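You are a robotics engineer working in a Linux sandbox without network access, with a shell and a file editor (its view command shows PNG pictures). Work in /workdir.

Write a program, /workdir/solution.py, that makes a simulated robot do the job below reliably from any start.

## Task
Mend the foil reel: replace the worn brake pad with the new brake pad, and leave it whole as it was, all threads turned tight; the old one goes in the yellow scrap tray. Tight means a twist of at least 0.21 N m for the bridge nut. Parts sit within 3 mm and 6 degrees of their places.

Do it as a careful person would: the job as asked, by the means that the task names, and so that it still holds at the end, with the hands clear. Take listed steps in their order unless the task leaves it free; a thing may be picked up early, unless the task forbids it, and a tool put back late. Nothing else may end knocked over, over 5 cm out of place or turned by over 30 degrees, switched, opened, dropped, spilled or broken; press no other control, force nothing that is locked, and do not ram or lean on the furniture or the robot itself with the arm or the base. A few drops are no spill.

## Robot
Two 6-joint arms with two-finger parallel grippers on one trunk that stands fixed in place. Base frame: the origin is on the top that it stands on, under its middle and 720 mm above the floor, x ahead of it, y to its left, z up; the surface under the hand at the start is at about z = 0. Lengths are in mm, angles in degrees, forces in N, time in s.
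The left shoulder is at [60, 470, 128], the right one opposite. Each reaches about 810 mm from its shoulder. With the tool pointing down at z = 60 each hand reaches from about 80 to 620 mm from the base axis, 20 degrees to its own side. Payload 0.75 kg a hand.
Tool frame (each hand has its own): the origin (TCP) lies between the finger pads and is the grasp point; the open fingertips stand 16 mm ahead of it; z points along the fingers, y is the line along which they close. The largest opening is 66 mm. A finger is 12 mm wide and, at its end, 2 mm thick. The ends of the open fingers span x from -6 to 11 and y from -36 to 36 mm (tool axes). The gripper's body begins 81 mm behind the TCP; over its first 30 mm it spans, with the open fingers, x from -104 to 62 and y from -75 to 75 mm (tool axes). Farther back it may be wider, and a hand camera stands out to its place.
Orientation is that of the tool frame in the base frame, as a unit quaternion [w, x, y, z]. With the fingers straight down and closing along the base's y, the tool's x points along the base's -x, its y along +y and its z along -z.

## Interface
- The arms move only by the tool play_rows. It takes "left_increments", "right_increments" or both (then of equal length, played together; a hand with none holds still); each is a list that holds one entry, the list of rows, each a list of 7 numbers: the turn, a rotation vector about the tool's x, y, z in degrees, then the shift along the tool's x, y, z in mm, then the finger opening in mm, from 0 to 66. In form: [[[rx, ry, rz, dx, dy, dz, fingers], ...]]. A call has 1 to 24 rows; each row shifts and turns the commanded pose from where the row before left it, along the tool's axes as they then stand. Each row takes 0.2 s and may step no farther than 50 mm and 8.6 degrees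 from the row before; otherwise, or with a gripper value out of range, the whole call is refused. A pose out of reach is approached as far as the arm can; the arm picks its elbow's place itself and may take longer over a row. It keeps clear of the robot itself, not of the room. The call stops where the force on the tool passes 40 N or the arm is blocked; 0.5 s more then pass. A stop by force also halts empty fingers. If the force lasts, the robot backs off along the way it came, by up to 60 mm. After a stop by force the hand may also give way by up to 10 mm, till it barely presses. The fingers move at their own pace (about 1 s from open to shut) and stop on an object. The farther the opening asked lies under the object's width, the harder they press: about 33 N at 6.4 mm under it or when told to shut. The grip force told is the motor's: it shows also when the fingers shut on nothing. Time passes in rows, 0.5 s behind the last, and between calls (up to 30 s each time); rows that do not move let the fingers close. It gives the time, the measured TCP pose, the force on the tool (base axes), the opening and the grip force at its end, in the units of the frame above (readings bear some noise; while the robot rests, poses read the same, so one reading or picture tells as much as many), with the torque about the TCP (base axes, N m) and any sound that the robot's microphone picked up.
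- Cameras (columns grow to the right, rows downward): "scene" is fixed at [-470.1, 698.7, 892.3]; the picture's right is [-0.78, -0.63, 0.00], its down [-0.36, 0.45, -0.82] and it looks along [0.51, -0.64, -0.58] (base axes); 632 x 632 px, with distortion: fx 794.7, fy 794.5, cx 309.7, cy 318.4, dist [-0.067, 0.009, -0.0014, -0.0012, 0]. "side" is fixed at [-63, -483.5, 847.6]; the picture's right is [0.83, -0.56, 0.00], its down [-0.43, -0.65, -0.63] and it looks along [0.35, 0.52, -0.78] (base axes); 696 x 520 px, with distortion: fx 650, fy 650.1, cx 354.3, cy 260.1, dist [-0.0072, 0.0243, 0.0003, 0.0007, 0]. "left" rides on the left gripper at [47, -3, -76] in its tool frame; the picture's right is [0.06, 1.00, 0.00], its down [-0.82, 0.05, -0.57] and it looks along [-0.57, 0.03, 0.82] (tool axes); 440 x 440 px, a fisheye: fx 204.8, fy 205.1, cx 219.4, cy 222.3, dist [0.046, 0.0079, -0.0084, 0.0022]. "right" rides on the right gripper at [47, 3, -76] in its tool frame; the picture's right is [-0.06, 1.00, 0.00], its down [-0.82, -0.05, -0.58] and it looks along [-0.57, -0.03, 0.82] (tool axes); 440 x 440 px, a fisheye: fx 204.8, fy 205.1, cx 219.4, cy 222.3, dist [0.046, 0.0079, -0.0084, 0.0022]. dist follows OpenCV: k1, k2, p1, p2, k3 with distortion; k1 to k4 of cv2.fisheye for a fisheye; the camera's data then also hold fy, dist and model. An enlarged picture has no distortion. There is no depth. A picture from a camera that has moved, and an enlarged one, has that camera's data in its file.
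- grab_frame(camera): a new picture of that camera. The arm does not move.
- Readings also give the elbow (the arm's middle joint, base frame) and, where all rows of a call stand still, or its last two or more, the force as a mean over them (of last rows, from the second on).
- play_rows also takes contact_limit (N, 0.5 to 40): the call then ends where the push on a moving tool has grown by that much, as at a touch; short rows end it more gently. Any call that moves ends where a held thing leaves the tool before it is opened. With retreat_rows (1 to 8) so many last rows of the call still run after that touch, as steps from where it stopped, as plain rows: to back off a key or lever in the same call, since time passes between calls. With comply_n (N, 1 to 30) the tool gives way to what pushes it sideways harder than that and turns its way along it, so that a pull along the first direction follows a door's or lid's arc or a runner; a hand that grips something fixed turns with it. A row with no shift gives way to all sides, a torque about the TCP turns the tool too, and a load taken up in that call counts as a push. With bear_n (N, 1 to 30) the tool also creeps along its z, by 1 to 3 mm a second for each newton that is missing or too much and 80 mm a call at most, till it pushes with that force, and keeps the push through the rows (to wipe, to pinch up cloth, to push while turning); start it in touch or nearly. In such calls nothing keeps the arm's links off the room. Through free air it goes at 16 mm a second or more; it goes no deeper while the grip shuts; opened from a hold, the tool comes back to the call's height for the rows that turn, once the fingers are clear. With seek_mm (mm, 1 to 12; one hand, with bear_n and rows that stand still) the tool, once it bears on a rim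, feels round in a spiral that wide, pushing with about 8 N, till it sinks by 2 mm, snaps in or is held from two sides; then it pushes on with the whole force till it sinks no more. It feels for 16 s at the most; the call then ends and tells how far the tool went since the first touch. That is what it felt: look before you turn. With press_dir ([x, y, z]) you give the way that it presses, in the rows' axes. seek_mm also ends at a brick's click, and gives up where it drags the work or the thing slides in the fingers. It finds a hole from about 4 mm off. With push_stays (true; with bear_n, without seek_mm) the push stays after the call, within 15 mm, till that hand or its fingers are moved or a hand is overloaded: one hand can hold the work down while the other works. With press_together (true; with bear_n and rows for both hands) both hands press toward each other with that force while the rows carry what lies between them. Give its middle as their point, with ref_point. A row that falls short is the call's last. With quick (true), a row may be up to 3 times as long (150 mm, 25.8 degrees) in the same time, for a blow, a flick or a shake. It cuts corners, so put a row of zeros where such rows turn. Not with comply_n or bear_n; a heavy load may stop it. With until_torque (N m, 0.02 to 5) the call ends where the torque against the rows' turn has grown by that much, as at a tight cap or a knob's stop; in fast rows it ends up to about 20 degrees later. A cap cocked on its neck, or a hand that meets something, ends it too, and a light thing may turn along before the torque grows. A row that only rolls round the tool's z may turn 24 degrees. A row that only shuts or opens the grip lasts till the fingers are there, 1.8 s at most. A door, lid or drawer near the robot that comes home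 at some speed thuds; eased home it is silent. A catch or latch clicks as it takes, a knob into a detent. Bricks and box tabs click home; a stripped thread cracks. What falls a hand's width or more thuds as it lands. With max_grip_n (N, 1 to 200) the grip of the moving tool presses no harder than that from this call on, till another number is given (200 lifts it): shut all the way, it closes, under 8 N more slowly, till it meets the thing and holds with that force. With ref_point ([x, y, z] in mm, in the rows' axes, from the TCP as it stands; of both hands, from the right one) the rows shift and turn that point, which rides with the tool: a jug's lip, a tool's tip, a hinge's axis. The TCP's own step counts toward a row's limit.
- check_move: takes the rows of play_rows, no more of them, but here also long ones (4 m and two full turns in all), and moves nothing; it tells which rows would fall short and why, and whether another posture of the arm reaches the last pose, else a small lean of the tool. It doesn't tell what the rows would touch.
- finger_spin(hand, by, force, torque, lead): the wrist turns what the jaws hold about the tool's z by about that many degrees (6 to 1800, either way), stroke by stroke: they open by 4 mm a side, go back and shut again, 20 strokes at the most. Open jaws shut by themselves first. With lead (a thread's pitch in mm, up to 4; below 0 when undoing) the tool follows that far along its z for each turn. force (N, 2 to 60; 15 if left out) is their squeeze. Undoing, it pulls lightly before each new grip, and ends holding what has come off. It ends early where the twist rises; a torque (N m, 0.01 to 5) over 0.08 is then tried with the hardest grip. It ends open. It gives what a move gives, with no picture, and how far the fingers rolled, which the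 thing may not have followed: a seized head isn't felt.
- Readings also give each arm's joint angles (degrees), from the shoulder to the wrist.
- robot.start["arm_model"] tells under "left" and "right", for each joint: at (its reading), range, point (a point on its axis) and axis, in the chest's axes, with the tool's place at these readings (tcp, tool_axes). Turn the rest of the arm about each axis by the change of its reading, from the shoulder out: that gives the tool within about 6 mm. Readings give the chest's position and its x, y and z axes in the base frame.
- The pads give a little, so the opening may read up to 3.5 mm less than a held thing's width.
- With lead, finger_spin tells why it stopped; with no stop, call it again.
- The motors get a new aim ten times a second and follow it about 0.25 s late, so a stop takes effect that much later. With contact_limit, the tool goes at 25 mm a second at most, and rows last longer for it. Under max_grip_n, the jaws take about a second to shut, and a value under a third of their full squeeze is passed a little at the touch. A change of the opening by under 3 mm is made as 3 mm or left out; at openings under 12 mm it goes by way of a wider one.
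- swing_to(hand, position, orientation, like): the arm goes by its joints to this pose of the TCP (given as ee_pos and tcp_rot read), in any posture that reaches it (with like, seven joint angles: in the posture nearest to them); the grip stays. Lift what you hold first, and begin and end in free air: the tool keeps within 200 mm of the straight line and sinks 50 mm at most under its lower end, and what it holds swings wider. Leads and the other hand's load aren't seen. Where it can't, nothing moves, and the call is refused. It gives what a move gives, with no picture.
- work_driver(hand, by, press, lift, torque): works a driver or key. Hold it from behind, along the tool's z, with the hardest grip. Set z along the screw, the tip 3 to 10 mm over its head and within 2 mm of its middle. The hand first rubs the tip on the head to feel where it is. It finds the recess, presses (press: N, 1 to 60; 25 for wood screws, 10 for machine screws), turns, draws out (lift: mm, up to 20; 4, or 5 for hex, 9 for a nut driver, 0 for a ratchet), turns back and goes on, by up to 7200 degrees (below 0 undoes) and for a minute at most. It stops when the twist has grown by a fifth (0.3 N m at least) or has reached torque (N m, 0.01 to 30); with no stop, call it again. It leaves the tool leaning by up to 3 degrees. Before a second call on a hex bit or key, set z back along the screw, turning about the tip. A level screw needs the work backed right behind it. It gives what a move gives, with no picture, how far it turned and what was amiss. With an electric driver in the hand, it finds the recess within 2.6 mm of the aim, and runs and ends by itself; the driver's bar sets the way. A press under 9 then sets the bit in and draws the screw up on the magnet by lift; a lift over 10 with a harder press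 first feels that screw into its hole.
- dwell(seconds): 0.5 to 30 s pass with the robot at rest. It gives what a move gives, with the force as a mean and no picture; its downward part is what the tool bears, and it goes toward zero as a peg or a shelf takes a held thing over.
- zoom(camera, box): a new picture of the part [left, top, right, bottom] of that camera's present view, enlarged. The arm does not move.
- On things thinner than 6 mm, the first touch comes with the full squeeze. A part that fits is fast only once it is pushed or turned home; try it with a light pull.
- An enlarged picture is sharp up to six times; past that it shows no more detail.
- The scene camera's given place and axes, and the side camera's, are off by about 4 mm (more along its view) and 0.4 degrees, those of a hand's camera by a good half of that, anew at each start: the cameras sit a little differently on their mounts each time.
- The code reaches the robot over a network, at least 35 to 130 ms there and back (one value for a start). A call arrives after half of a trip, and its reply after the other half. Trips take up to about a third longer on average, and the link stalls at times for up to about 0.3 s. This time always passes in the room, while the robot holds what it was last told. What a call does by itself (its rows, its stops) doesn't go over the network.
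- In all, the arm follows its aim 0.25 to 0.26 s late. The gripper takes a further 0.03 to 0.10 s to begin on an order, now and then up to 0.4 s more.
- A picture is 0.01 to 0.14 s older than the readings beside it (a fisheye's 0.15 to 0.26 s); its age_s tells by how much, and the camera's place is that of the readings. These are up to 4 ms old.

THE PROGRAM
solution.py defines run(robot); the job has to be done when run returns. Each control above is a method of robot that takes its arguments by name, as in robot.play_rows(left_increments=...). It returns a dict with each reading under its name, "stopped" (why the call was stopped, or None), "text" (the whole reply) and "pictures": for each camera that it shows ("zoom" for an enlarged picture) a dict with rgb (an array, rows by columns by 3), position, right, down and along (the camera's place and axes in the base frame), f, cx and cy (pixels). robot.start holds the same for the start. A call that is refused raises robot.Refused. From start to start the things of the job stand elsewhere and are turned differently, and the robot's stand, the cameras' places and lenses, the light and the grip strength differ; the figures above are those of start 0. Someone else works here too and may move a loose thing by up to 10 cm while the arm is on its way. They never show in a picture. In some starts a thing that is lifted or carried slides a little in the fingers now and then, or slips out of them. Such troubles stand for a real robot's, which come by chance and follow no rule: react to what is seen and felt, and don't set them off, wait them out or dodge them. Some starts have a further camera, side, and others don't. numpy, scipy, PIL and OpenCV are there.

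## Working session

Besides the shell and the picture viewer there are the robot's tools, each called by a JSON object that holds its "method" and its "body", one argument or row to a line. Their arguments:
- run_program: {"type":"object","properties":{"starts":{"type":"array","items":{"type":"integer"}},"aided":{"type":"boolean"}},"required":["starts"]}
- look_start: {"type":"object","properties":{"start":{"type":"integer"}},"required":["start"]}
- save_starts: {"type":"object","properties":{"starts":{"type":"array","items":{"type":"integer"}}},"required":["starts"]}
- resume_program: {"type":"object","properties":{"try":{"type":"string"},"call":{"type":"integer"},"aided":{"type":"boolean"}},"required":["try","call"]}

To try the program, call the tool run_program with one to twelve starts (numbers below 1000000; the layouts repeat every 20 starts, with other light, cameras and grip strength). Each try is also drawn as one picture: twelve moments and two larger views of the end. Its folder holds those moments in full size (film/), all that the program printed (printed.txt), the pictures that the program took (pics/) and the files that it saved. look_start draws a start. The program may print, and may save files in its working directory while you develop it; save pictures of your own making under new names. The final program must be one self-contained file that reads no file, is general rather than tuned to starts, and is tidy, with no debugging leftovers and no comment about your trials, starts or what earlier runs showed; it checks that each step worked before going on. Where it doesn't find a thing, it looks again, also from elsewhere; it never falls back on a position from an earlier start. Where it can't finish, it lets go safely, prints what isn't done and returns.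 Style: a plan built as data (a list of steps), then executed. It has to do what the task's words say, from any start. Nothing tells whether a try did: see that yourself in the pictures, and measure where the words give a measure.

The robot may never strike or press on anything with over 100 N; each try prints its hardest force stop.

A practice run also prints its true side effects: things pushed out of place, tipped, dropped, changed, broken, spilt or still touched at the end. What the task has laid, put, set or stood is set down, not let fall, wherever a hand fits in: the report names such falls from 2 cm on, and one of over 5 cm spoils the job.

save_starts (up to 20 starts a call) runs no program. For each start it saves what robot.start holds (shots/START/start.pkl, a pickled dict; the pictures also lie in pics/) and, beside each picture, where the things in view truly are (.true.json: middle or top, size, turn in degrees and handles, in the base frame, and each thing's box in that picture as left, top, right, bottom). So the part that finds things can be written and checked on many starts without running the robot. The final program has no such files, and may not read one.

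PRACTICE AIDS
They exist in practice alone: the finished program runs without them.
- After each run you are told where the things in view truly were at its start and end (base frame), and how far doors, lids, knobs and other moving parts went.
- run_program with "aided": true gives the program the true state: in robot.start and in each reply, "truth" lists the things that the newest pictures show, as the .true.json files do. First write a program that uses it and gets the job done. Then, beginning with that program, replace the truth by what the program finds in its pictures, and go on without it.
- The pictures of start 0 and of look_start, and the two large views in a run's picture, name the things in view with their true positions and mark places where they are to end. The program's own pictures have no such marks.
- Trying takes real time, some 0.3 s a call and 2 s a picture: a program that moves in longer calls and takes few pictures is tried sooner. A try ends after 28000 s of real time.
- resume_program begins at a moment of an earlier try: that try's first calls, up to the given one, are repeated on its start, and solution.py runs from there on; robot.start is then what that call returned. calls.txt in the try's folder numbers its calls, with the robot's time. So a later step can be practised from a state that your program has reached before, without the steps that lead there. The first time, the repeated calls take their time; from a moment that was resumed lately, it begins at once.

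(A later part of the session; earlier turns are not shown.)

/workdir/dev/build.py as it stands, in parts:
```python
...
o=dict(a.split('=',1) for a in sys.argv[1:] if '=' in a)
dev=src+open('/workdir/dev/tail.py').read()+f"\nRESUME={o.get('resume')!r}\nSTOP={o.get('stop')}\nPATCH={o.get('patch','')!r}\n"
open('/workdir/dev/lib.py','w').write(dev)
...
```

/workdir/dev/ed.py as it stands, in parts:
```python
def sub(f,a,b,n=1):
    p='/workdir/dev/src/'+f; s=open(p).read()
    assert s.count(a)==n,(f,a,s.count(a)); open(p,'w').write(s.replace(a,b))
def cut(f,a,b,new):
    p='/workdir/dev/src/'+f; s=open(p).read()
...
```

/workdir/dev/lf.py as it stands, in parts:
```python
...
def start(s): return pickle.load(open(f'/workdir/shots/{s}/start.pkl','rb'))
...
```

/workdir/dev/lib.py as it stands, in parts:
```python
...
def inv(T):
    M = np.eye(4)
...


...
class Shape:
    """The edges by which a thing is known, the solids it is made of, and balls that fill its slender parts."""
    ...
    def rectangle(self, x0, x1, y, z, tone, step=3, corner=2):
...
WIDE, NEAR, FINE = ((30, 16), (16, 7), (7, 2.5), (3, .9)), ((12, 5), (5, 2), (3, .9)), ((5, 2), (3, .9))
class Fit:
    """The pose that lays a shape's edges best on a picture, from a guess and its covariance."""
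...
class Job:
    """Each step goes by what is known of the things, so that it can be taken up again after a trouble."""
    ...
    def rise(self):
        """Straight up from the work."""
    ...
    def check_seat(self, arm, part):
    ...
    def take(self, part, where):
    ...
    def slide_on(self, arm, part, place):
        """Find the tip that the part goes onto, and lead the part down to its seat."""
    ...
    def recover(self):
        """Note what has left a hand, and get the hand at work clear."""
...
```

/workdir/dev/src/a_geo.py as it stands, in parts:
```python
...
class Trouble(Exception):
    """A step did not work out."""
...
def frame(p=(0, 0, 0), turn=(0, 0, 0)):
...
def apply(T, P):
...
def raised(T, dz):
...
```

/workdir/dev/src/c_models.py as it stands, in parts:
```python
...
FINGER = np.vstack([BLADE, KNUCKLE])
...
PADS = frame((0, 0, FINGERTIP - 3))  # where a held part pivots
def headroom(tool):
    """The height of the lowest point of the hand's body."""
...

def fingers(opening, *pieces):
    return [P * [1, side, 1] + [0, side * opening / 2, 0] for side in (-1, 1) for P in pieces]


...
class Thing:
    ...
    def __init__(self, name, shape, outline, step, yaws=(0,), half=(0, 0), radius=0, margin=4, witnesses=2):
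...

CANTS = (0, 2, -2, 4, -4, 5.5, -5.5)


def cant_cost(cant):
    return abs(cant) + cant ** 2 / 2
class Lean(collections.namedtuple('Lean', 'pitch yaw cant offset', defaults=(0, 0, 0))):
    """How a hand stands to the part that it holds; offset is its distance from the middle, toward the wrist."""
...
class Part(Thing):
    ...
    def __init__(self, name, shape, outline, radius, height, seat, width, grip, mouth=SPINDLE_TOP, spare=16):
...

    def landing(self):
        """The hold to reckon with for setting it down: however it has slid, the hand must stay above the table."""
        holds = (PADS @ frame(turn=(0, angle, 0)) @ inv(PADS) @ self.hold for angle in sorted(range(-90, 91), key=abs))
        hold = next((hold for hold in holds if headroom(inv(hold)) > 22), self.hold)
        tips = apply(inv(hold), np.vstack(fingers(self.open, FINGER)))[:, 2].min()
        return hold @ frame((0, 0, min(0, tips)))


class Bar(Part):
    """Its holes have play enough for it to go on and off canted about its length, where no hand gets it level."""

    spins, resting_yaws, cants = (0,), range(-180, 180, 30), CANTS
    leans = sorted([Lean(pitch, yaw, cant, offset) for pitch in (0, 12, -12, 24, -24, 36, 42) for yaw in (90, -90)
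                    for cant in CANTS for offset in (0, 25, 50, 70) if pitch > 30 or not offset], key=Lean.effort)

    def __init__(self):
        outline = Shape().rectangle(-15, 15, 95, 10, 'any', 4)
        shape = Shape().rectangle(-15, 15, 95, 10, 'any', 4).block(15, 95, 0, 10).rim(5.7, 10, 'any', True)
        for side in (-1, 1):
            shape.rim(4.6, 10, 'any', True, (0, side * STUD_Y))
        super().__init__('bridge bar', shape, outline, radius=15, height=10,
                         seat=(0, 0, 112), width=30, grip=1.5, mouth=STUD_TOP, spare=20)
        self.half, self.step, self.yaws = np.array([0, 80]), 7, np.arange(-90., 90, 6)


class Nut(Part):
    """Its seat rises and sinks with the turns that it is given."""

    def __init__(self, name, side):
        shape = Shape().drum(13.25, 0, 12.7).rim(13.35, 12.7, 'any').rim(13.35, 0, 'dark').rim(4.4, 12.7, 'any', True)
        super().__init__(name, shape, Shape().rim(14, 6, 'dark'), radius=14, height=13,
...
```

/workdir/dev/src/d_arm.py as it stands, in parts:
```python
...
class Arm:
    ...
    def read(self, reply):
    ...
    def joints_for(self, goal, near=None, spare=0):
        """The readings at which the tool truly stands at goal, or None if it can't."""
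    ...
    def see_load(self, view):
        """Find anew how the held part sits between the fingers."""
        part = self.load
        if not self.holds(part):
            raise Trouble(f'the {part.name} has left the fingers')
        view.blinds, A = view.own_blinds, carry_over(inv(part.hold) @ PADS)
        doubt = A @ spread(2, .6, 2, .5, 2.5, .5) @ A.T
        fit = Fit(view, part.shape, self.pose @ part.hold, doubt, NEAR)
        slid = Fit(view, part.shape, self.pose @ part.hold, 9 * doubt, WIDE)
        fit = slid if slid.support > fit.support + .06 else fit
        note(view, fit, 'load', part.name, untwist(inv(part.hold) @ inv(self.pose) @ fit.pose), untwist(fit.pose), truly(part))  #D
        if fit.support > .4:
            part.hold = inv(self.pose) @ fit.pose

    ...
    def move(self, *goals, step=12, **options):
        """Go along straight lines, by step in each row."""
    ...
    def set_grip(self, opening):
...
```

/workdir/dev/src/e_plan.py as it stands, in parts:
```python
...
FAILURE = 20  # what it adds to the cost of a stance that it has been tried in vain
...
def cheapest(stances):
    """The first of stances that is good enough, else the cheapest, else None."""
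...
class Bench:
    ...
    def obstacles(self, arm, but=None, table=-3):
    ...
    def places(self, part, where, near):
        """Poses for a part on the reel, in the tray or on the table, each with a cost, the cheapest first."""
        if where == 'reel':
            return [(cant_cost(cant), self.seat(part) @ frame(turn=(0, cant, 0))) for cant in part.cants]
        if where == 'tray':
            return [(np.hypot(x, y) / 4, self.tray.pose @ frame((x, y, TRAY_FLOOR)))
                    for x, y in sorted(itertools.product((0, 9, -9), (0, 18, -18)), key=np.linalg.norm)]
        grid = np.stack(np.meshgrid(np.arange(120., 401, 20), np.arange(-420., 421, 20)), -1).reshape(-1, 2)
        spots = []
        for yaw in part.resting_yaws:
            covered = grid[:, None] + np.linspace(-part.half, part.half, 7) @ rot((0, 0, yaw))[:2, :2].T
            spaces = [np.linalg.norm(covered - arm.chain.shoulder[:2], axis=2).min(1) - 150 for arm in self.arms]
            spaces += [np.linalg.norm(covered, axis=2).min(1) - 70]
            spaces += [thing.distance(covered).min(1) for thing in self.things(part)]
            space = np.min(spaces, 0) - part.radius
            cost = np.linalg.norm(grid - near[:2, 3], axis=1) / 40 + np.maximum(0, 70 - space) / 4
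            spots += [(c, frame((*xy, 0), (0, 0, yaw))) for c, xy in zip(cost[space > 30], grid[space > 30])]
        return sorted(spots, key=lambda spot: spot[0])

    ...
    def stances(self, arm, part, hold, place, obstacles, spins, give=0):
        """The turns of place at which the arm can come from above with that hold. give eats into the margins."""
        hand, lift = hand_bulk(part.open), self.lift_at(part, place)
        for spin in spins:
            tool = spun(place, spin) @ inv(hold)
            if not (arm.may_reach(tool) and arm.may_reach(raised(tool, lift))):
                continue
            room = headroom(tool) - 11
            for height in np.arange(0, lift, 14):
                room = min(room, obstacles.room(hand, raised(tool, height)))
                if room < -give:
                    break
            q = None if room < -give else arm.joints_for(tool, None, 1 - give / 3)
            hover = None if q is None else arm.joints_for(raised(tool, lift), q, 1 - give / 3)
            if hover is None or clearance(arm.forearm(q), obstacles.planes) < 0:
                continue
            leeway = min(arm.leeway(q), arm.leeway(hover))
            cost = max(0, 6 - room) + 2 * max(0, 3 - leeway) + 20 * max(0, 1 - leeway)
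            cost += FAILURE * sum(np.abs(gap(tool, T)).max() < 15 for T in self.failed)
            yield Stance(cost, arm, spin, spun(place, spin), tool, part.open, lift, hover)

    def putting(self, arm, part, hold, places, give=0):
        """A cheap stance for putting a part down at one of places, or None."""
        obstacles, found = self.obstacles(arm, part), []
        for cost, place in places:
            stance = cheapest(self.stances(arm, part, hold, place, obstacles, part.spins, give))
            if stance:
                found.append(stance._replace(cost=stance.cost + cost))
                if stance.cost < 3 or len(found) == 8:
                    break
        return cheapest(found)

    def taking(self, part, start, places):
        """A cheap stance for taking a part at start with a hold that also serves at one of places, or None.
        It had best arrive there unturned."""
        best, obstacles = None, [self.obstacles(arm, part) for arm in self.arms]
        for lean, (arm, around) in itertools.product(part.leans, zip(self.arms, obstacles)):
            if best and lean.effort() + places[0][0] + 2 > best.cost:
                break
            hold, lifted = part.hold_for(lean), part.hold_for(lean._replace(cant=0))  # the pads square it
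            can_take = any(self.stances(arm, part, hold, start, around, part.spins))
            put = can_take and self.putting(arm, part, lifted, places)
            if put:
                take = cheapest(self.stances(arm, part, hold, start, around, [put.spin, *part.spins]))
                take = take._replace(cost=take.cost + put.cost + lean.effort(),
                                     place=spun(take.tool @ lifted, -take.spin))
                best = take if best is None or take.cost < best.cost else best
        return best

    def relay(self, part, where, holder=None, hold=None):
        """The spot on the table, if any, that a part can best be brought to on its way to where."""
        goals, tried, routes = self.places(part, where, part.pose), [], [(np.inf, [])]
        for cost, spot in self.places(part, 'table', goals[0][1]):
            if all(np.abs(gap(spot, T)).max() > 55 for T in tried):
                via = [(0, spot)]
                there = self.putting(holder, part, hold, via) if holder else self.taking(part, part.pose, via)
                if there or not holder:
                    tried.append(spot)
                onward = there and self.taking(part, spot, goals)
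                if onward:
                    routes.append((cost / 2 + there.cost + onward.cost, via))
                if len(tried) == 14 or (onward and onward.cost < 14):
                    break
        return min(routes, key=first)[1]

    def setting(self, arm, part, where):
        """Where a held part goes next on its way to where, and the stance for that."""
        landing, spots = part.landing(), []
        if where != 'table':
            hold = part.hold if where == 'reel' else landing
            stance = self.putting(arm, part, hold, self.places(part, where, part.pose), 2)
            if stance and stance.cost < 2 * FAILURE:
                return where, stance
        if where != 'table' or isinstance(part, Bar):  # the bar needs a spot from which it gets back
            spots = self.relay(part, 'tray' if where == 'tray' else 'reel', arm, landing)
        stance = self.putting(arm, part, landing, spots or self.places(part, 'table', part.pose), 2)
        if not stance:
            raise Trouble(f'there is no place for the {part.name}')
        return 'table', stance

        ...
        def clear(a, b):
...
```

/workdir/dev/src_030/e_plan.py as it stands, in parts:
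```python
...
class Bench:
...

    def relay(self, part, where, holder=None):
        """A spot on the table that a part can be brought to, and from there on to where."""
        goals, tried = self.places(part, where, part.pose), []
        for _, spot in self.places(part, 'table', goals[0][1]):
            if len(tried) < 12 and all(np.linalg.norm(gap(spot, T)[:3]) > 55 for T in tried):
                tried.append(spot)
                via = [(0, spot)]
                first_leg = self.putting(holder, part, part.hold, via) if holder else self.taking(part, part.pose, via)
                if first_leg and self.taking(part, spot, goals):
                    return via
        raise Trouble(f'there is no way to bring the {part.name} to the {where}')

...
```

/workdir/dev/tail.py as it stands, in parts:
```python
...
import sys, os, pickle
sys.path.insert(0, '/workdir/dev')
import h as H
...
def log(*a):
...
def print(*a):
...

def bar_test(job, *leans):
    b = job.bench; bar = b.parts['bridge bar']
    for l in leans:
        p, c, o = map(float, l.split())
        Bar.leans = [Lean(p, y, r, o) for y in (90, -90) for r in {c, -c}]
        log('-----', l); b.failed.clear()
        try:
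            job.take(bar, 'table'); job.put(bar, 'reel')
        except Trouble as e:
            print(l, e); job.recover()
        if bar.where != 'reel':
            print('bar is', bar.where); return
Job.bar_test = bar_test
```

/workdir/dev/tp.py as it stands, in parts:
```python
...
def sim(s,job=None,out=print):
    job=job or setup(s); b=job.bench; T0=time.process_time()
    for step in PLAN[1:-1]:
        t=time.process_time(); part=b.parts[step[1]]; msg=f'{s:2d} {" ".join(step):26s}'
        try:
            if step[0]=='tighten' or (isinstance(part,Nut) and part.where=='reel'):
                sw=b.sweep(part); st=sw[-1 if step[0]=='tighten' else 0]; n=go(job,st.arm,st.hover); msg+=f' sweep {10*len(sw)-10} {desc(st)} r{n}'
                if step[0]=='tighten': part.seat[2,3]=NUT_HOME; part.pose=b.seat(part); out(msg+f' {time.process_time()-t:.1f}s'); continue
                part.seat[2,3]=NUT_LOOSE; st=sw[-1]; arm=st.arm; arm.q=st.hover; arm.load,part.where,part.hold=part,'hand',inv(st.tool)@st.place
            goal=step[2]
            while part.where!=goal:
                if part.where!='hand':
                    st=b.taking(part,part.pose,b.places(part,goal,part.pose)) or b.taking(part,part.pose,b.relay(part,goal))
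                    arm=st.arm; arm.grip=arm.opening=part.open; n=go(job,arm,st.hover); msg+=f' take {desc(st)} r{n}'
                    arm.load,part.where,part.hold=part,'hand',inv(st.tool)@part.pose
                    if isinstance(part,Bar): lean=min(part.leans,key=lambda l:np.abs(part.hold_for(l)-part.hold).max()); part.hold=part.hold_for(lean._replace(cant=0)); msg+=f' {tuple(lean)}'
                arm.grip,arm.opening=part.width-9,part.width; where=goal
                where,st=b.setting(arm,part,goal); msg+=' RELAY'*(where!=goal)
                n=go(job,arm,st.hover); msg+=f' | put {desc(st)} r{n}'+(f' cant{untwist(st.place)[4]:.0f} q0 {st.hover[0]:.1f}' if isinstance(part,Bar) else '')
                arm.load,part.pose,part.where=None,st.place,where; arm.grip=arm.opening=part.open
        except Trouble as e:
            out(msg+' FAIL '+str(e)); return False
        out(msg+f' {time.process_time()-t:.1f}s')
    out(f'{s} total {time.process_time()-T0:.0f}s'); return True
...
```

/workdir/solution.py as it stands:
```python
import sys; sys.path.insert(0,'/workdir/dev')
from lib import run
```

```bash
cd /workdir; grep -v "learn\| way " runs/035_start179/log.txt | cut -c1-200
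```

```text
#223 ----- 42 4 50
#223 take bridge bar right 53.48 0 -89.89 42.15 [73.2 -9.4 122.9 30.8 29.0 148.4]
#233 at [0.4 -0.6 -0.1 -0.0 -0.3 0.2]
#234 clamp bridge bar 29.40 27.40
#236 load bridge bar [0.3 1.4 -1.7 -0.4 -0.2 -0.4] [126.9 -0.6 114.6 -0.8 4.2 -0.3] T[([130.0, -1.0, 120.0], -90.0, 2)] sup 0.77 n 152
#236 draw 7 [-0.6 -0.6 1.5 -0.8 0.2 -0.4] [0.3 1.4 -1.7 -0.4 -0.2 -0.4] [1.1, 4.2, -6.6] T[([130.0, -1.0, 120.0], -90.0, 2)]
#238 load bridge bar [-0.2 -0.3 -2.3 -2.5 -0.2 0.2] [127.1 -0.7 125.0 -2.3 4.3 0.2] T[([130.0, -1.0, 130.0], -90.0, 3)] sup 0.82 n 152
#238 draw 14 [-0.4 -0.8 11.9 -2.3 0.3 0.2] [0.1 1.0 -4.0 -2.9 -0.3 -0.2] [0.4, 6.2, -3.3] T[([130.0, -1.0, 130.0], -90.0, 3)]
#240 load bridge bar [-0.1 -0.6 -2.8 -3.2 -0.2 0.1] [127.2 -1.0 128.8 -3.5 4.1 0.6] T[([130.0, 0.0, 134.0], -89.0, 4)] sup 0.80 n 152
#240 draw 21 [-0.3 -1.0 15.7 -3.5 0.1 0.6] [0.0 0.3 -6.8 -6.1 -0.5 -0.1] [1.4, 10.7, -2.6] T[([130.0, 0.0, 134.0], -89.0, 4)]
#242 load bridge bar [-0.2 -0.2 -6.7 -4.2 -0.4 0.4] [127.2 0.6 134.6 -4.5 3.8 0.7] T[([130.0, 0.0, 140.0], -89.0, 8)] sup 0.58 n 151
#242 draw 30 [-0.2 0.6 21.5 -4.5 -0.2 0.7] [-0.0 -0.6 -13.4 -10.3 -0.9 0.3] [1.7, 14.1, -3.1] T[([130.0, 0.0, 140.0], -89.0, 8)]
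#244 load bridge bar [-0.1 -1.1 -2.9 -5.1 -0.1 -0.0] [127.4 0.2 138.3 -9.8 4.0 0.4] T[([130.0, 1.0, 144.0], -89.0, 10)] sup 0.81 n 151
#244 put bridge bar reel right 2.63 0 [127.8 0.0 112.0 0.0 0.0 0.1] -90.03 [72.5 -12.4 135.0 88.3 15.1 89.2]
#246 load bridge bar [0.9 -1.7 -9.5 -9.1 -1.0 -0.7] [125.9 0.6 138.5 -9.5 -0.6 -0.2] T[([129.0, 1.0, 144.0], -90.0, 10)] sup 0.82 n 149
#248 load bridge bar [-0.0 -0.1 -6.8 -6.6 -0.2 0.0] [127.0 0.4 134.5 -6.4 -0.4 0.2] T[([130.0, 0.0, 140.0], -90.0, 7)] sup 0.80 n 152
#254 mouth (0, 0) [0.2 -0.3 2.9 -0.8 0.0 0.2] T[([130.0, 0.0, 139.0], -89.0, 5)]
#255 enter 6.50 0 [0.3 -1.6 -7.3 -0.3 -0.4 0.2] [1.8, 9.8, 3.9] T[([130.0, -1.0, 133.0], -90.0, 1)]
#256 load bridge bar [-0.3 1.2 -0.4 -0.6 0.1 0.3] [127.5 -0.2 127.7 -0.9 -0.2 0.6] T[([130.0, -1.0, 133.0], -90.0, 1)] sup 0.81 n 149
#257 sink 112.00 3 [-0.1 -0.2 2.6 0.8 -0.4 0.2] [-0.5, 8.1, 7.6]
#260 tip bridge bar [-0.5 0.7 -0.6 0.0 -0.4 0.2] T[([130.0, 1.0, 117.0], -90.0, 0)] sup 0.82 n 126
#260 ----- 42 2 70
#260 take bridge bar right 56.02 0 -89.89 42.04 [73.0 -13.2 126.7 29.2 28.4 148.3]
#266 at [0.3 0.4 -0.8 -0.1 -0.2 0.4]
#267 clamp bridge bar 29.90 27.20
#269 load bridge bar [-0.3 0.6 -1.0 -1.2 -0.0 0.2] [127.2 -0.4 114.7 -2.0 1.8 0.6] T[([130.0, 0.0, 120.0], -89.0, 2)] sup 0.77 n 155
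#269 draw 7 [-0.4 -0.5 2.2 -2.0 -0.2 0.6] [-0.3 0.6 -1.0 -1.2 -0.0 0.2] [-0.8, 6.6, -9.4] T[([130.0, 0.0, 120.0], -89.0, 2)]
#271 load bridge bar [0.1 -0.1 -5.5 -3.3 -0.0 -0.1] [127.2 0.2 119.4 -3.6 1.5 0.5] T[([130.0, 0.0, 125.0], -90.0, 5)] sup 0.70 n 154
#271 draw 14 [-0.5 0.1 6.9 -3.6 -0.5 0.4] [-0.2 0.4 -6.5 -4.5 -0.1 0.1] [1.9, 12.5, -2.7] T[([130.0, 0.0, 125.0], -90.0, 5)]
#273 load bridge bar [0.5 -1.7 -9.0 -7.9 -0.3 -0.3] [126.8 0.4 124.0 -8.0 1.2 0.2] T[([130.0, 1.0, 130.0], -90.0, 8)] sup 0.78 n 154
#273 draw 21 [-0.8 0.4 11.4 -7.9 -0.8 0.2] [0.4 -2.0 -15.4 -12.4 -0.4 -0.3] [1.1, 17.5, -4.1] T[([130.0, 1.0, 130.0], -90.0, 8)]
#274 PRINT 42 2 70 the bridge bar binds on its studs
#276 ----- 42 5.5 50
#276 take bridge bar left 61.11 0 90.11 42.29 [74.5 -8.3 122.6 28.5 28.3 146.4]
#289 at [0.9 1.0 -0.6 -0.0 0.0 0.2]
#290 clamp bridge bar 29.40 27.10
#292 load bridge bar [-0.6 0.3 -2.0 0.7 -0.1 -0.7] [126.7 0.8 114.9 0.7 5.8 0.2] T[([130.0, 1.0, 121.0], -90.0, 4)] sup 0.74 n 153
#292 draw 7 [-0.7 0.7 1.4 0.7 0.3 0.1] [-0.6 0.3 -2.0 0.7 -0.1 -0.7] [0.9, -6.5, -8.2] T[([130.0, 1.0, 121.0], -90.0, 4)]
#294 load bridge bar [-0.2 -0.1 -0.2 0.7 -0.1 -0.1] [126.8 0.7 122.1 1.0 5.7 0.4] T[([130.0, 1.0, 128.0], -90.0, 4)] sup 0.79 n 152
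#294 draw 14 [-0.5 0.7 8.7 1.0 0.2 0.2] [-0.8 0.2 -2.3 1.4 -0.1 -0.8] [-0.6, -8.6, -9.6] T[([130.0, 1.0, 128.0], -90.0, 4)]
#296 load bridge bar [-0.0 0.2 -1.3 1.3 -0.1 -0.1] [126.8 0.9 128.9 1.6 5.8 0.3] T[([130.0, 1.0, 134.0], -90.0, 5)] sup 0.78 n 152
#296 draw 21 [-0.5 0.8 15.5 1.6 0.3 0.1] [-0.8 0.4 -3.6 2.7 -0.2 -0.8] [0.4, -7.3, -8.7] T[([130.0, 1.0, 134.0], -90.0, 5)]
#298 load bridge bar [-0.8 -0.2 1.2 0.4 -0.0 -0.4] [126.8 -0.6 141.2 0.4 5.8 -0.2] T[([130.0, 0.0, 140.0], -90.0, 8)] sup 0.47 n 152
#298 draw 30 [-0.6 -0.6 27.7 0.4 0.3 -0.3] [-1.5 0.1 -2.5 3.1 -0.3 -1.2] [-0.9, -9.7, -7.0] T[([130.0, 0.0, 140.0], -90.0, 8)]
#300 load bridge bar [-0.6 -0.4 1.2 0.1 0.0 -0.4] [126.2 -1.9 149.9 0.5 6.1 0.0] T[([130.0, -1.0, 145.0], -90.0, 10)] sup 0.48 n 153
#300 put bridge bar reel left 23.87 0 [127.8 0.0 112.0 -0.0 5.5 0.1] 91.77 [74.6 -9.3 125.8 32.6 23.2 143.8]
#302 load bridge bar [-0.0 0.2 -1.1 1.4 0.1 0.0] [126.1 -1.5 149.7 0.9 5.5 -0.1] T[([130.0, 0.0, 146.0], -90.0, 9)] sup 0.49 n 153
#304 load bridge bar [0.1 0.0 0.6 -1.1 -0.1 -0.0] [126.3 -0.5 141.9 -1.1 4.9 -0.4] T[([130.0, 0.0, 139.0], -90.0, 7)] sup 0.48 n 152
#310 mouth (0, 0) [-0.5 -0.0 3.1 -0.0 0.6 0.0] T[([130.0, 0.0, 137.0], -90.0, 7)]
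#311 enter 6.50 0 [-0.4 0.7 -7.3 0.0 0.3 -0.0] [-1.9, -4.2, 2.8] T[([130.0, 1.0, 129.0], -90.0, 5)]
#312 load bridge bar [0.4 0.1 -4.6 2.0 -0.0 -0.1] [127.3 0.9 123.3 2.0 5.7 -0.0] T[([130.0, 1.0, 129.0], -90.0, 5)] sup 0.78 n 152
#313 sink 112.00 3 [-0.8 -0.3 0.5 -0.3 -0.0 -0.4] [-2.4, 3.2, 8.6]
#316 tip bridge bar [0.2 0.2 -0.3 0.3 -0.5 -0.3] T[([131.0, 0.0, 117.0], -90.0, 0)] sup 0.83 n 125
#316 ----- 42 4 70
#316 take bridge bar left 59.88 0 90.11 42.15 [74.1 -12.2 126.3 26.3 27.9 147.2]
#324 at [-0.5 0.3 -0.5 -0.0 0.4 0.1]
#325 clamp bridge bar 29.90 30.40
#327 load bridge bar [0.0 -0.0 -2.7 1.0 -0.1 0.1] [126.6 0.6 112.5 1.0 3.9 0.1] T[([130.0, 1.0, 119.0], -90.0, 1)] sup 0.71 n 154
#327 draw 7 [-0.9 0.6 -0.6 1.0 -0.1 -0.1] [0.0 -0.0 -2.7 1.0 -0.1 0.1] [0.0, -4.1, -7.8] T[([130.0, 1.0, 119.0], -90.0, 1)]
#329 load bridge bar [-0.5 -0.4 -3.0 0.8 -0.0 -0.5] [126.7 -0.4 118.8 1.3 4.0 -0.3] T[([130.0, 0.0, 123.0], -91.0, 4)] sup 0.56 n 155
#329 draw 14 [-0.8 -0.4 5.7 1.3 0.0 -0.5] [-0.4 -0.4 -5.8 1.8 -0.1 -0.4] [-0.9, -10.6, -10.1] T[([130.0, 0.0, 123.0], -91.0, 4)]
#331 load bridge bar [-1.4 -0.6 -0.3 0.6 -0.0 -1.0] [126.3 -2.6 132.2 0.7 4.0 -0.7] T[([130.0, -1.0, 130.0], -91.0, 9)] sup 0.43 n 154
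#331 draw 21 [-1.2 -2.7 19.2 0.6 0.0 -0.8] [-1.9 -1.0 -6.1 2.4 -0.1 -1.3] [0.9, -13.9, -8.7] T[([130.0, -1.0, 130.0], -91.0, 9)]
#333 load bridge bar [0.2 -0.5 -1.3 0.7 -0.0 0.1] [125.2 -4.0 137.4 0.8 4.2 0.1] T[([129.0, -1.0, 133.0], -90.0, 11)] sup 0.44 n 153
#333 draw 30 [-2.3 -4.0 24.3 0.8 0.2 -0.0] [-1.7 -1.4 -7.4 3.2 -0.2 -1.2] [1.7, -20.2, -11.6] T[([129.0, -1.0, 133.0], -90.0, 11)]
#335 load bridge bar [0.3 -0.3 -0.4 -0.4 -0.0 0.2] [125.2 -4.5 138.9 0.7 4.4 0.6] T[([129.0, -1.0, 134.0], -89.0, 11)] sup 0.44 n 153
#335 put bridge bar reel left 7.87 0 [127.8 0.0 112.0 -0.0 2.0 0.1] 91.10 [74.9 -14.0 128.9 26.3 23.5 147.1]
#337 load bridge bar [0.0 -1.6 -2.2 0.6 0.0 -0.0] [125.2 -5.4 140.6 1.0 2.2 -0.2] T[([129.0, -2.0, 136.0], -90.0, 12)] sup 0.40 n 153
#339 load bridge bar [0.2 -2.2 -3.6 2.1 0.0 0.1] [124.8 -5.1 139.5 1.5 1.6 -0.3] T[([129.0, -1.0, 135.0], -90.0, 12)] sup 0.41 n 153
#340 PRINT 42 4 70 the left arm was stopped in row 1 (left hand): the force on the tool passed its limit at 40 N (the readings are from after the stop)
#342 PRINT bar is hand
#342 PRINT stopped as asked cpu 8
```

```bash
cd /workdir; cat > /tmp/e8.py <<'EOF'
import sys; sys.path.insert(0,'/workdir/dev')
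from ed import *
cut('c_models.py',"    def landing(","\n\nclass Bar(",'''    def leans_at(self, start):
        return self.leans

    def landing(self, hold):
        """The hold to reckon with for setting it down: however it hangs, the hand must stay above the table."""
        holds = (tipped(hold, angle) for angle in sorted(range(-90, 91), key=abs))
        hold = next((hold for hold in holds if headroom(inv(hold)) > 18), hold)
        tips = apply(inv(hold), np.vstack(fingers(self.open, FINGER)))[:, 2].min()
        return hold @ frame((0, 0, min(0, tips)))
''')
sub('c_models.py',"def fingers(opening, *pieces):",'''def tipped(hold, angle):
    """The hold on a part that has turned between the pads."""
    return PADS @ frame(turn=(0, angle, 0)) @ inv(PADS) @ hold


def fingers(opening, *pieces):''')
sub('c_models.py',"CANTS = (0, 2, -2, 4, -4, 5.5, -5.5)\n\n\n","")
cut('c_models.py',"    spins, resting_yaws, cants = (0,), range(-180, 180, 30), CANTS","    def __init__(self):\n        outline = Shape().rectangle(-15",'''    spins, resting_yaws, cants = (0,), range(-180, 180, 30), (0, 2, -2, 4, -4, 5.5, -5.5)

''')
sub('c_models.py',"""        self.half, self.step, self.yaws = np.array([0, 80]), 7, np.arange(-90., 90, 6)
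""","""        self.half, self.step, self.yaws = np.array([0, 80]), 7, np.arange(-90., 90, 6)

    def leans_at(self, start):
        \"\"\"Off its studs it comes only when it is held near its middle.\"\"\"
        cants, offsets = (self.cants + (7, -7, 8.5, -8.5), (0, 15)) if start[2, 3] > 50 else ((0,), (0, 25, 38, 50))
        leans = itertools.product((0, 12, -12, 24, -24, 36, 42, 48), (90, -90), cants, offsets)
        return sorted((Lean(*lean) for lean in leans if lean[0] > 30 or not lean[3]), key=Lean.effort)
""")
sub('e_plan.py',"itertools.product(part.leans, zip(self.arms, obstacles))","itertools.product(part.leans_at(start), zip(self.arms, obstacles))")
sub('e_plan.py',"""        obstacles, found = self.obstacles(arm, part), []
        for cost, place in places:
            stance = cheapest(self.stances(arm, part, hold, place, obstacles, part.spins, give))
""","""        obstacles, landing, found = self.obstacles(arm, part), part.landing(hold), []
        for cost, place in places:
            held = landing if place[2, 3] < 10 else hold
            stance = cheapest(self.stances(arm, part, held, place, obstacles, part.spins, give))
""")
sub('e_plan.py',"self.putting(holder, part, hold, via) if holder","self.putting(holder, part, part.hold, via) if holder")
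sub('e_plan.py',"holder=None, hold=None):","holder=None):")
cut('e_plan.py',"        landing, spots = part.landing(), []","        if not stance:\n            raise Trouble(f'there is no place",'''        spots = []
        if where != 'table':
            stance = self.putting(arm, part, part.hold, self.places(part, where, part.pose), 2)
            if stance and stance.cost < 2 * FAILURE:
                return where, stance
        if where != 'table' or isinstance(part, Bar):  # the bar needs a spot from which it gets back
            spots = self.relay(part, 'tray' if where == 'tray' else 'reel', arm)
        stance = self.putting(arm, part, part.hold, spots or self.places(part, 'table', part.pose), 2)
''')
sub('e_plan.py',"            q = None if room < -give else arm.joints_for(tool, None, 1 - give / 3)\n            hover = None if q is None else arm.joints_for(raised(tool, lift), q, 1 - give / 3)\n",
 "            q = None if room < -give else arm.joints_for(tool, None, .3)\n            hover = None if q is None else arm.joints_for(raised(tool, lift), q, .3)\n")
sub('d_arm.py',"""        slid = Fit(view, part.shape, self.pose @ part.hold, 9 * doubt, WIDE)
""","""        slid = max((Fit(view, part.shape, self.pose @ tipped(part.hold, angle), 9 * doubt, WIDE)
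                    for angle in (0, -7, 7) if not angle or fit.support < .6), key=lambda fit: fit.support)
""")
s=open('/workdir/dev/tp.py').read().replace('min(part.leans,','min(part.leans_at(part.pose),'); open('/workdir/dev/tp.py','w').write(s)
s=open('/workdir/dev/tail.py').read()
s=s[:s.index('def bar_test')]+'''def bar_test(job, *leans):
    b = job.bench; bar = b.parts['bridge bar']
    for l in leans:
        p, y, c, o = map(float, l.split())
        Bar.leans_at = lambda s, T: [Lean(p, y, r, o) for r in {c, -c}]
        log('-----', l); b.failed.clear()
        try:
            job.take(bar, 'table'); arm = next(a for a in job.arms if a.load)
            arm.move(*[raised(job.stance.place, z) @ inv(bar.hold) for z in (30,)]); job.slide_on(arm, bar, job.stance.place)
            arm.load, bar.where = None, 'reel'; arm.set_grip(bar.open); job.rise(); job.check_seat(arm, bar)
        except Trouble as e:
            print(l, e); job.recover()
        if bar.where != 'reel':
            print('bar is', bar.where); return
Job.bar_test = bar_test
'''
open('/workdir/dev/tail.py','w').write(s)
EOF
python /tmp/e8.py; python dev/build.py resume=/workdir/runs/033_start179/ck_03.pkl stop=3 patch="job.bar_test(*2*['42 -90 4 0','42 -90 5.5 0','48 -90 2 0','48 -90 2 15','42 -90 4 15','48 90 5.5 15','42 90 7 15','48 90 7 0','42 -90 7 0', '42 90 8.5 0'])"
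```

```text
(no output)
```

{"method": "resume_program", "body": {
  "try": "033_start179",
  "call": 223,
  "aided": true
}}

```text
start 179: the program ran to its end; ended at 782 s after 182 calls; force stops 0; side effects: fr bridge is still touched; picture: runs/036_start179/film.png
truly, at the start (base frame, mm): new brake pad middle [172.0, 193.0, 5.0], turned -96.0 degrees; reel hub middle [130.0, 0.0, 54.0], turned -90.0 degrees; narrow foil roll middle [130.0, 0.0, 57.0], turned -90.0 degrees; reel flange middle [130.0, 0.0, 89.0], turned -90.0 degrees; brake spring middle [130.0, 0.0, 104.0], turned -90.0 degrees; bridge bar middle [130.0, 0.0, 117.0], turned -90.0 degrees; bridge nut middle [130.0, 80.0, 129.0], turned -90.0 degrees; bridge nut middle [130.0, -80.0, 129.0], turned -90.0 degrees; worn brake pad middle [130.0, 0.0, 23.0], turned -90.0 degrees; yellow scrap tray top [49.0, -178.0, 4.0], turned -101.0 degrees; leaflet middle [335.0, -86.0, 133.0], turned -83.0 degrees; yellow scrap tray middle [49.0, -178.0, 14.0], turned -101.0 degrees
truly, at the end (base frame, mm): new brake pad middle [172.0, 193.0, 5.0], turned -96.0 degrees; reel hub middle [130.0, 0.0, 54.0], turned -90.0 degrees; narrow foil roll middle [130.0, 0.0, 57.0], turned -90.0 degrees; reel flange middle [130.0, 0.0, 89.0], turned -90.0 degrees; brake spring middle [130.0, 0.0, 104.0], turned -90.0 degrees; bridge bar middle [129.0, 1.0, 153.0], turned -90.0 degrees; bridge nut middle [281.0, 218.0, 7.0], turned 50.0 degrees; bridge nut middle [183.0, -259.0, 7.0], turned -34.0 degrees; worn brake pad middle [130.0, 0.0, 23.0], turned -90.0 degrees; yellow scrap tray top [49.0, -178.0, 4.0], turned -101.0 degrees; leaflet middle [335.0, -86.0, 133.0], turned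 -83.0 degrees; yellow scrap tray middle [49.0, -178.0, 14.0], turned -101.0 degrees
42 -90 5.5 0 the bridge bar binds on its studs
48 -90 2 0 there is no way to bring the bridge bar to the table
48 90 5.5 15 there is no way to bring the bridge bar to the table
42 90 7 15 the bridge bar binds on its studs
48 90 7 0 there is no way to bring the bridge bar to the table
42 -90 7 0 the bridge bar binds on its studs
42 90 8.5 0 the left hand does not see the reel
bar is hand
stopped as asked cpu 15
```

```bash
cd /workdir; grep -v "learn\| way \| load \|clamp" runs/036_start179/log.txt | cut -c1-200
```

```text
#223 ----- 42 -90 4 0
#223 take bridge bar right 59.48 0 -89.89 42.15 [75.7 -0.7 113.1 27.3 28.9 153.5]
#233 at [0.4 0.4 0.9 -0.1 0.2 -0.0]
#236 draw 7 [0.2 -0.1 -0.4 -0.0 0.1 0.0] [-0.0 -0.8 -2.8 0.3 -0.2 0.4] [0.1, 7.5, -9.4] T[([131.0, -1.0, 119.0], -90.0, 0)]
#238 draw 14 [-0.1 -0.6 9.9 -2.7 0.2 0.2] [0.0 -1.4 -2.1 -2.3 -0.3 0.6] [1.0, 5.6, -7.2] T[([130.0, 0.0, 128.0], -90.0, 3)]
#240 draw 21 [0.4 -0.4 17.9 -0.6 -0.2 0.1] [0.1 -1.5 -2.2 -2.7 -0.5 0.7] [1.1, 9.5, -3.6] T[([131.0, -1.0, 136.0], -90.0, 1)]
#242 draw 30 [0.4 -0.3 25.3 -5.2 0.5 0.0] [0.0 -2.0 -2.5 -7.7 -0.6 0.6] [0.7, 7.2, -8.3] T[([130.0, 0.0, 144.0], -90.0, 6)]
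#256 mouth (0, 0) [0.6 0.1 3.8 0.1 0.2 -0.0] T[([130.0, 0.0, 145.0], -90.0, 3)]
#257 enter 6.50 0 [0.6 -0.6 -5.5 -0.1 -0.4 0.2] [1.0, 0.0, 2.0] T[([130.0, 0.0, 135.0], -90.0, 2)]
#259 sink 113.06 3 [0.1 0.6 -1.3 0.1 -0.6 0.4] [0.8, -0.9, 2.6]
#262 tip bridge bar [-0.1 0.5 -0.4 0.1 -0.6 0.2] T[([130.0, 1.0, 117.0], -90.0, 0)] sup 0.84 n 118
#262 ----- 42 -90 5.5 0
#262 take bridge bar right 53.22 0 -89.89 42.29 [74.8 -0.4 112.5 30.2 30.3 151.5]
#270 at [-0.0 -0.3 -0.5 -0.1 -0.2 0.3]
#273 draw 7 [-0.9 -0.0 1.2 0.1 0.1 -0.0] [-0.2 1.4 -1.7 0.3 -0.2 -0.1] [-0.2, 3.3, -7.6] T[([130.0, -1.0, 121.0], -90.0, 1)]
#275 draw 14 [-0.1 -0.5 10.1 -3.4 0.5 0.5] [-0.1 0.9 -1.3 -3.0 -0.3 0.6] [0.7, 7.3, -8.3] T[([130.0, 0.0, 129.0], -90.0, 5)]
#277 draw 21 [0.2 -0.2 17.5 -4.5 -0.1 0.6] [-0.1 0.5 -1.9 -7.4 -0.4 0.7] [2.1, 10.5, -2.8] T[([130.0, 0.0, 137.0], -90.0, 6)]
#278 PRINT 42 -90 5.5 0 the bridge bar binds on its studs
#280 ----- 48 -90 2 0
#280 ----- 48 -90 2 15
#280 take bridge bar right 46.82 0 -89.89 48.03 [75.3 -4.9 121.3 38.4 20.3 141.0]
#288 at [-0.9 -0.2 -1.1 -0.2 0.2 0.0]
#291 draw 7 [0.3 0.1 4.2 -0.5 -0.1 0.3] [-0.0 0.9 0.9 0.3 -0.1 0.1] [-1.5, 0.9, -6.6] T[([131.0, 0.0, 122.0], -90.0, 2)]
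#293 draw 14 [0.4 -0.5 12.0 -0.3 -0.4 0.2] [-0.0 1.0 1.1 0.3 -0.1 0.1] [1.6, 1.6, -4.7] T[([131.0, -1.0, 130.0], -90.0, 1)]
#295 draw 21 [0.4 -0.2 19.0 -0.5 -0.5 0.1] [-0.0 0.9 1.2 0.2 -0.2 0.1] [-0.2, 0.7, -6.2] T[([130.0, 0.0, 137.0], -90.0, 1)]
#297 draw 30 [0.1 0.1 27.1 -0.6 -0.6 0.2] [0.0 0.8 1.3 0.2 -0.3 0.1] [0.0, 1.3, -6.4] T[([130.0, 0.0, 145.0], -90.0, 1)]
#305 mouth (0, 0) [-0.2 0.0 3.2 -0.0 -0.0 0.2] T[([130.0, 0.0, 144.0], -90.0, 2)]
#306 enter 6.50 0 [0.1 0.5 -8.0 -0.1 -0.3 0.4] [1.3, 0.3, 3.2] T[([130.0, 0.0, 133.0], -90.0, 2)]
#308 sink 112.53 3 [0.2 0.8 -0.2 0.4 -1.0 0.7] [0.9, -6.4, 9.1]
#311 tip bridge bar [-0.1 0.6 -0.2 0.0 -0.4 0.6] T[([130.0, 1.0, 117.0], -89.0, 0)] sup 0.83 n 133
#311 ----- 42 -90 4 15
#311 take bridge bar right 46.12 0 -89.89 42.15 [74.9 -3.2 115.9 28.7 29.1 151.6]
#321 at [-1.8 0.1 -0.6 -0.1 0.1 0.3]
#324 draw 7 [-0.1 -0.4 2.8 -0.5 -0.4 -0.2] [0.0 0.1 -1.3 -0.0 -0.3 -0.3] [0.5, 1.3, -6.8] T[([130.0, -1.0, 121.0], -90.0, 0)]
#326 draw 14 [-0.3 -0.5 11.7 -0.3 -0.5 -0.0] [0.1 -0.1 -1.0 0.0 -0.5 -0.3] [0.3, 0.5, -7.2] T[([130.0, -1.0, 130.0], -90.0, 0)]
#328 draw 21 [-0.2 -0.7 17.7 -0.3 -0.5 -0.1] [0.1 -0.1 -1.0 -0.1 -0.8 -0.3] [-0.5, 1.6, -6.6] T[([130.0, -1.0, 136.0], -90.0, 1)]
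#330 draw 30 [-1.1 -1.0 27.2 -0.5 -0.2 0.0] [0.1 0.0 -1.1 -0.2 -1.1 -0.3] [-0.2, 1.6, -6.8] T[([129.0, -1.0, 146.0], -90.0, 1)]
#343 mouth (0, 0) [-0.0 -0.3 4.2 -0.1 -0.2 0.1] T[([130.0, 0.0, 145.0], -90.0, 2)]
#344 enter 6.50 0 [-0.5 -0.4 -6.9 -0.3 0.4 -0.0] [-0.4, -0.4, 1.5] T[([130.0, 0.0, 134.0], -90.0, 3)]
#346 sink 113.06 3 [-0.3 0.1 -1.3 -0.1 0.1 -0.0] [-0.2, 0.4, 3.7]
#349 tip bridge bar [-0.3 0.0 -0.3 -0.3 -1.0 0.1] T[([130.0, 0.0, 117.0], -90.0, 0)] sup 0.83 n 125
#349 ----- 48 90 5.5 15
#349 ----- 42 90 7 15
#349 take bridge bar left 72.41 0 90.11 42.47 [75.6 -2.0 115.6 28.6 29.1 148.2]
#359 at [0.1 -0.5 -1.2 -0.3 0.2 -0.1]
#362 draw 7 [-0.7 0.5 1.4 0.6 -0.5 -0.0] [-0.4 -0.1 -0.9 0.1 -0.2 0.1] [0.6, -10.8, -10.3] T[([130.0, 1.0, 121.0], -90.0, 0)]
#364 draw 14 [-0.3 0.7 8.3 2.4 -0.2 -0.2] [-0.0 -0.2 -0.0 1.7 -0.3 -0.0] [-0.1, -10.0, -10.4] T[([130.0, 1.0, 128.0], -90.0, 7)]
#366 draw 21 [0.0 0.3 13.1 4.8 -0.2 -0.4] [-0.0 0.1 -1.2 5.4 -0.3 0.1] [0.9, -17.3, -5.9] T[([130.0, 0.0, 132.0], -90.0, 8)]
#367 PRINT 42 90 7 15 the bridge bar binds on its studs
#369 ----- 48 90 7 0
#369 ----- 42 -90 7 0
#369 take bridge bar right 62.87 0 -89.89 42.47 [74.2 -0.2 112.5 32.6 31.1 150.0]
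#380 at [0.4 0.4 0.1 0.3 -0.1 0.2]
#383 draw 7 [-0.5 -0.3 0.5 -0.3 -0.4 -0.4] [-0.1 -0.4 -3.3 -0.1 -0.3 -0.1] [1.9, 2.7, -7.8] T[([130.0, -1.0, 120.0], -91.0, 0)]
#385 draw 14 [-0.3 -0.6 10.8 -0.2 0.2 -0.0] [-0.0 -0.2 -3.5 0.4 -0.5 -0.0] [-1.4, 2.3, -6.2] T[([130.0, -1.0, 131.0], -90.0, 1)]
#387 draw 21 [0.3 -0.3 17.2 -4.1 -0.0 0.3] [-0.1 -0.8 -3.7 -3.5 -0.8 0.1] [1.5, 6.9, -8.6] T[([131.0, 0.0, 137.0], -90.0, 4)]
#388 PRINT 42 -90 7 0 the bridge bar binds on its studs
#390 ----- 42 90 8.5 0
#390 take bridge bar left 85.05 0 90.11 42.69 [75.5 0.6 112.4 29.5 30.0 148.7]
#400 at [-0.3 1.1 -2.0 0.0 0.1 -0.0]
#403 PRINT 42 90 8.5 0 the left hand does not see the reel
#405 PRINT bar is hand
#405 PRINT stopped as asked cpu 15
```

```bash
cd /workdir; ls dev dev/src; wc -l dev/src/*; cat dev/build.py; cat dev/ed.py
```

```text
dev:
__pycache__
ba.py
bias.py
build.py
cal1.pkl
cal1.py
cal2.pkl
cal2.py
cal3.py
cal4.py
cal5.py
drop.py
ed.py
en.py
fing.py
fing2.py
fing3.py
h.py
handpic.py
handpic2.py
k0.py
lf.py
lib.py
lib_old.py
m0.py
mounts.pkl
plot.py
pm.py
s1.py
s2.py
s3.py
seq.py
src
src_022
src_023
src_026
src_030
src_old
st.py
stub_backup.py
sv.py
tail.py
tp.py
tq.py
tr.py
tri.py
ts.py
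v0.py
w1.py
wall.py
x1.py
y1.py
y2.py
y3.py
y4.py
y5.py

dev/src:
a_geo.py
b_see.py
c_models.py
d_arm.py
e_plan.py
f_job.py
  183 dev/src/a_geo.py
  259 dev/src/b_see.py
  232 dev/src/c_models.py
  314 dev/src/d_arm.py
  256 dev/src/e_plan.py
  508 dev/src/f_job.py
 1752 total
"""build.py [final] [resume=PATH] [stop=N] [patch=CODE]"""
import glob,sys,re
src=''.join(open(f).read() for f in sorted(glob.glob('/workdir/dev/src/*.py')))
o=dict(a.split('=',1) for a in sys.argv[1:] if '=' in a)
dev=src+open('/workdir/dev/tail.py').read()+f"\nRESUME={o.get('resume')!r}\nSTOP={o.get('stop')}\nPATCH={o.get('patch','')!r}\n"
open('/workdir/dev/lib.py','w').write(dev)
if 'final' in sys.argv:
    open('/workdir/solution.py','w').write(''.join(l for l in src.splitlines(True) if not l.rstrip().endswith('#D')))
elif 'lib' not in sys.argv:
    open('/workdir/solution.py','w').write("import sys; sys.path.insert(0,'/workdir/dev')\nfrom lib import run\n")
def sub(f,a,b,n=1):
    p='/workdir/dev/src/'+f; s=open(p).read()
    assert s.count(a)==n,(f,a,s.count(a)); open(p,'w').write(s.replace(a,b))
def cut(f,a,b,new):
    p='/workdir/dev/src/'+f; s=open(p).read()
    assert s.count(a)==1,(f,a,s.count(a)); i=s.index(a); j=s.index(b,i+1) if b else len(s)
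    open(p,'w').write(s[:i]+new+s[j:])
```

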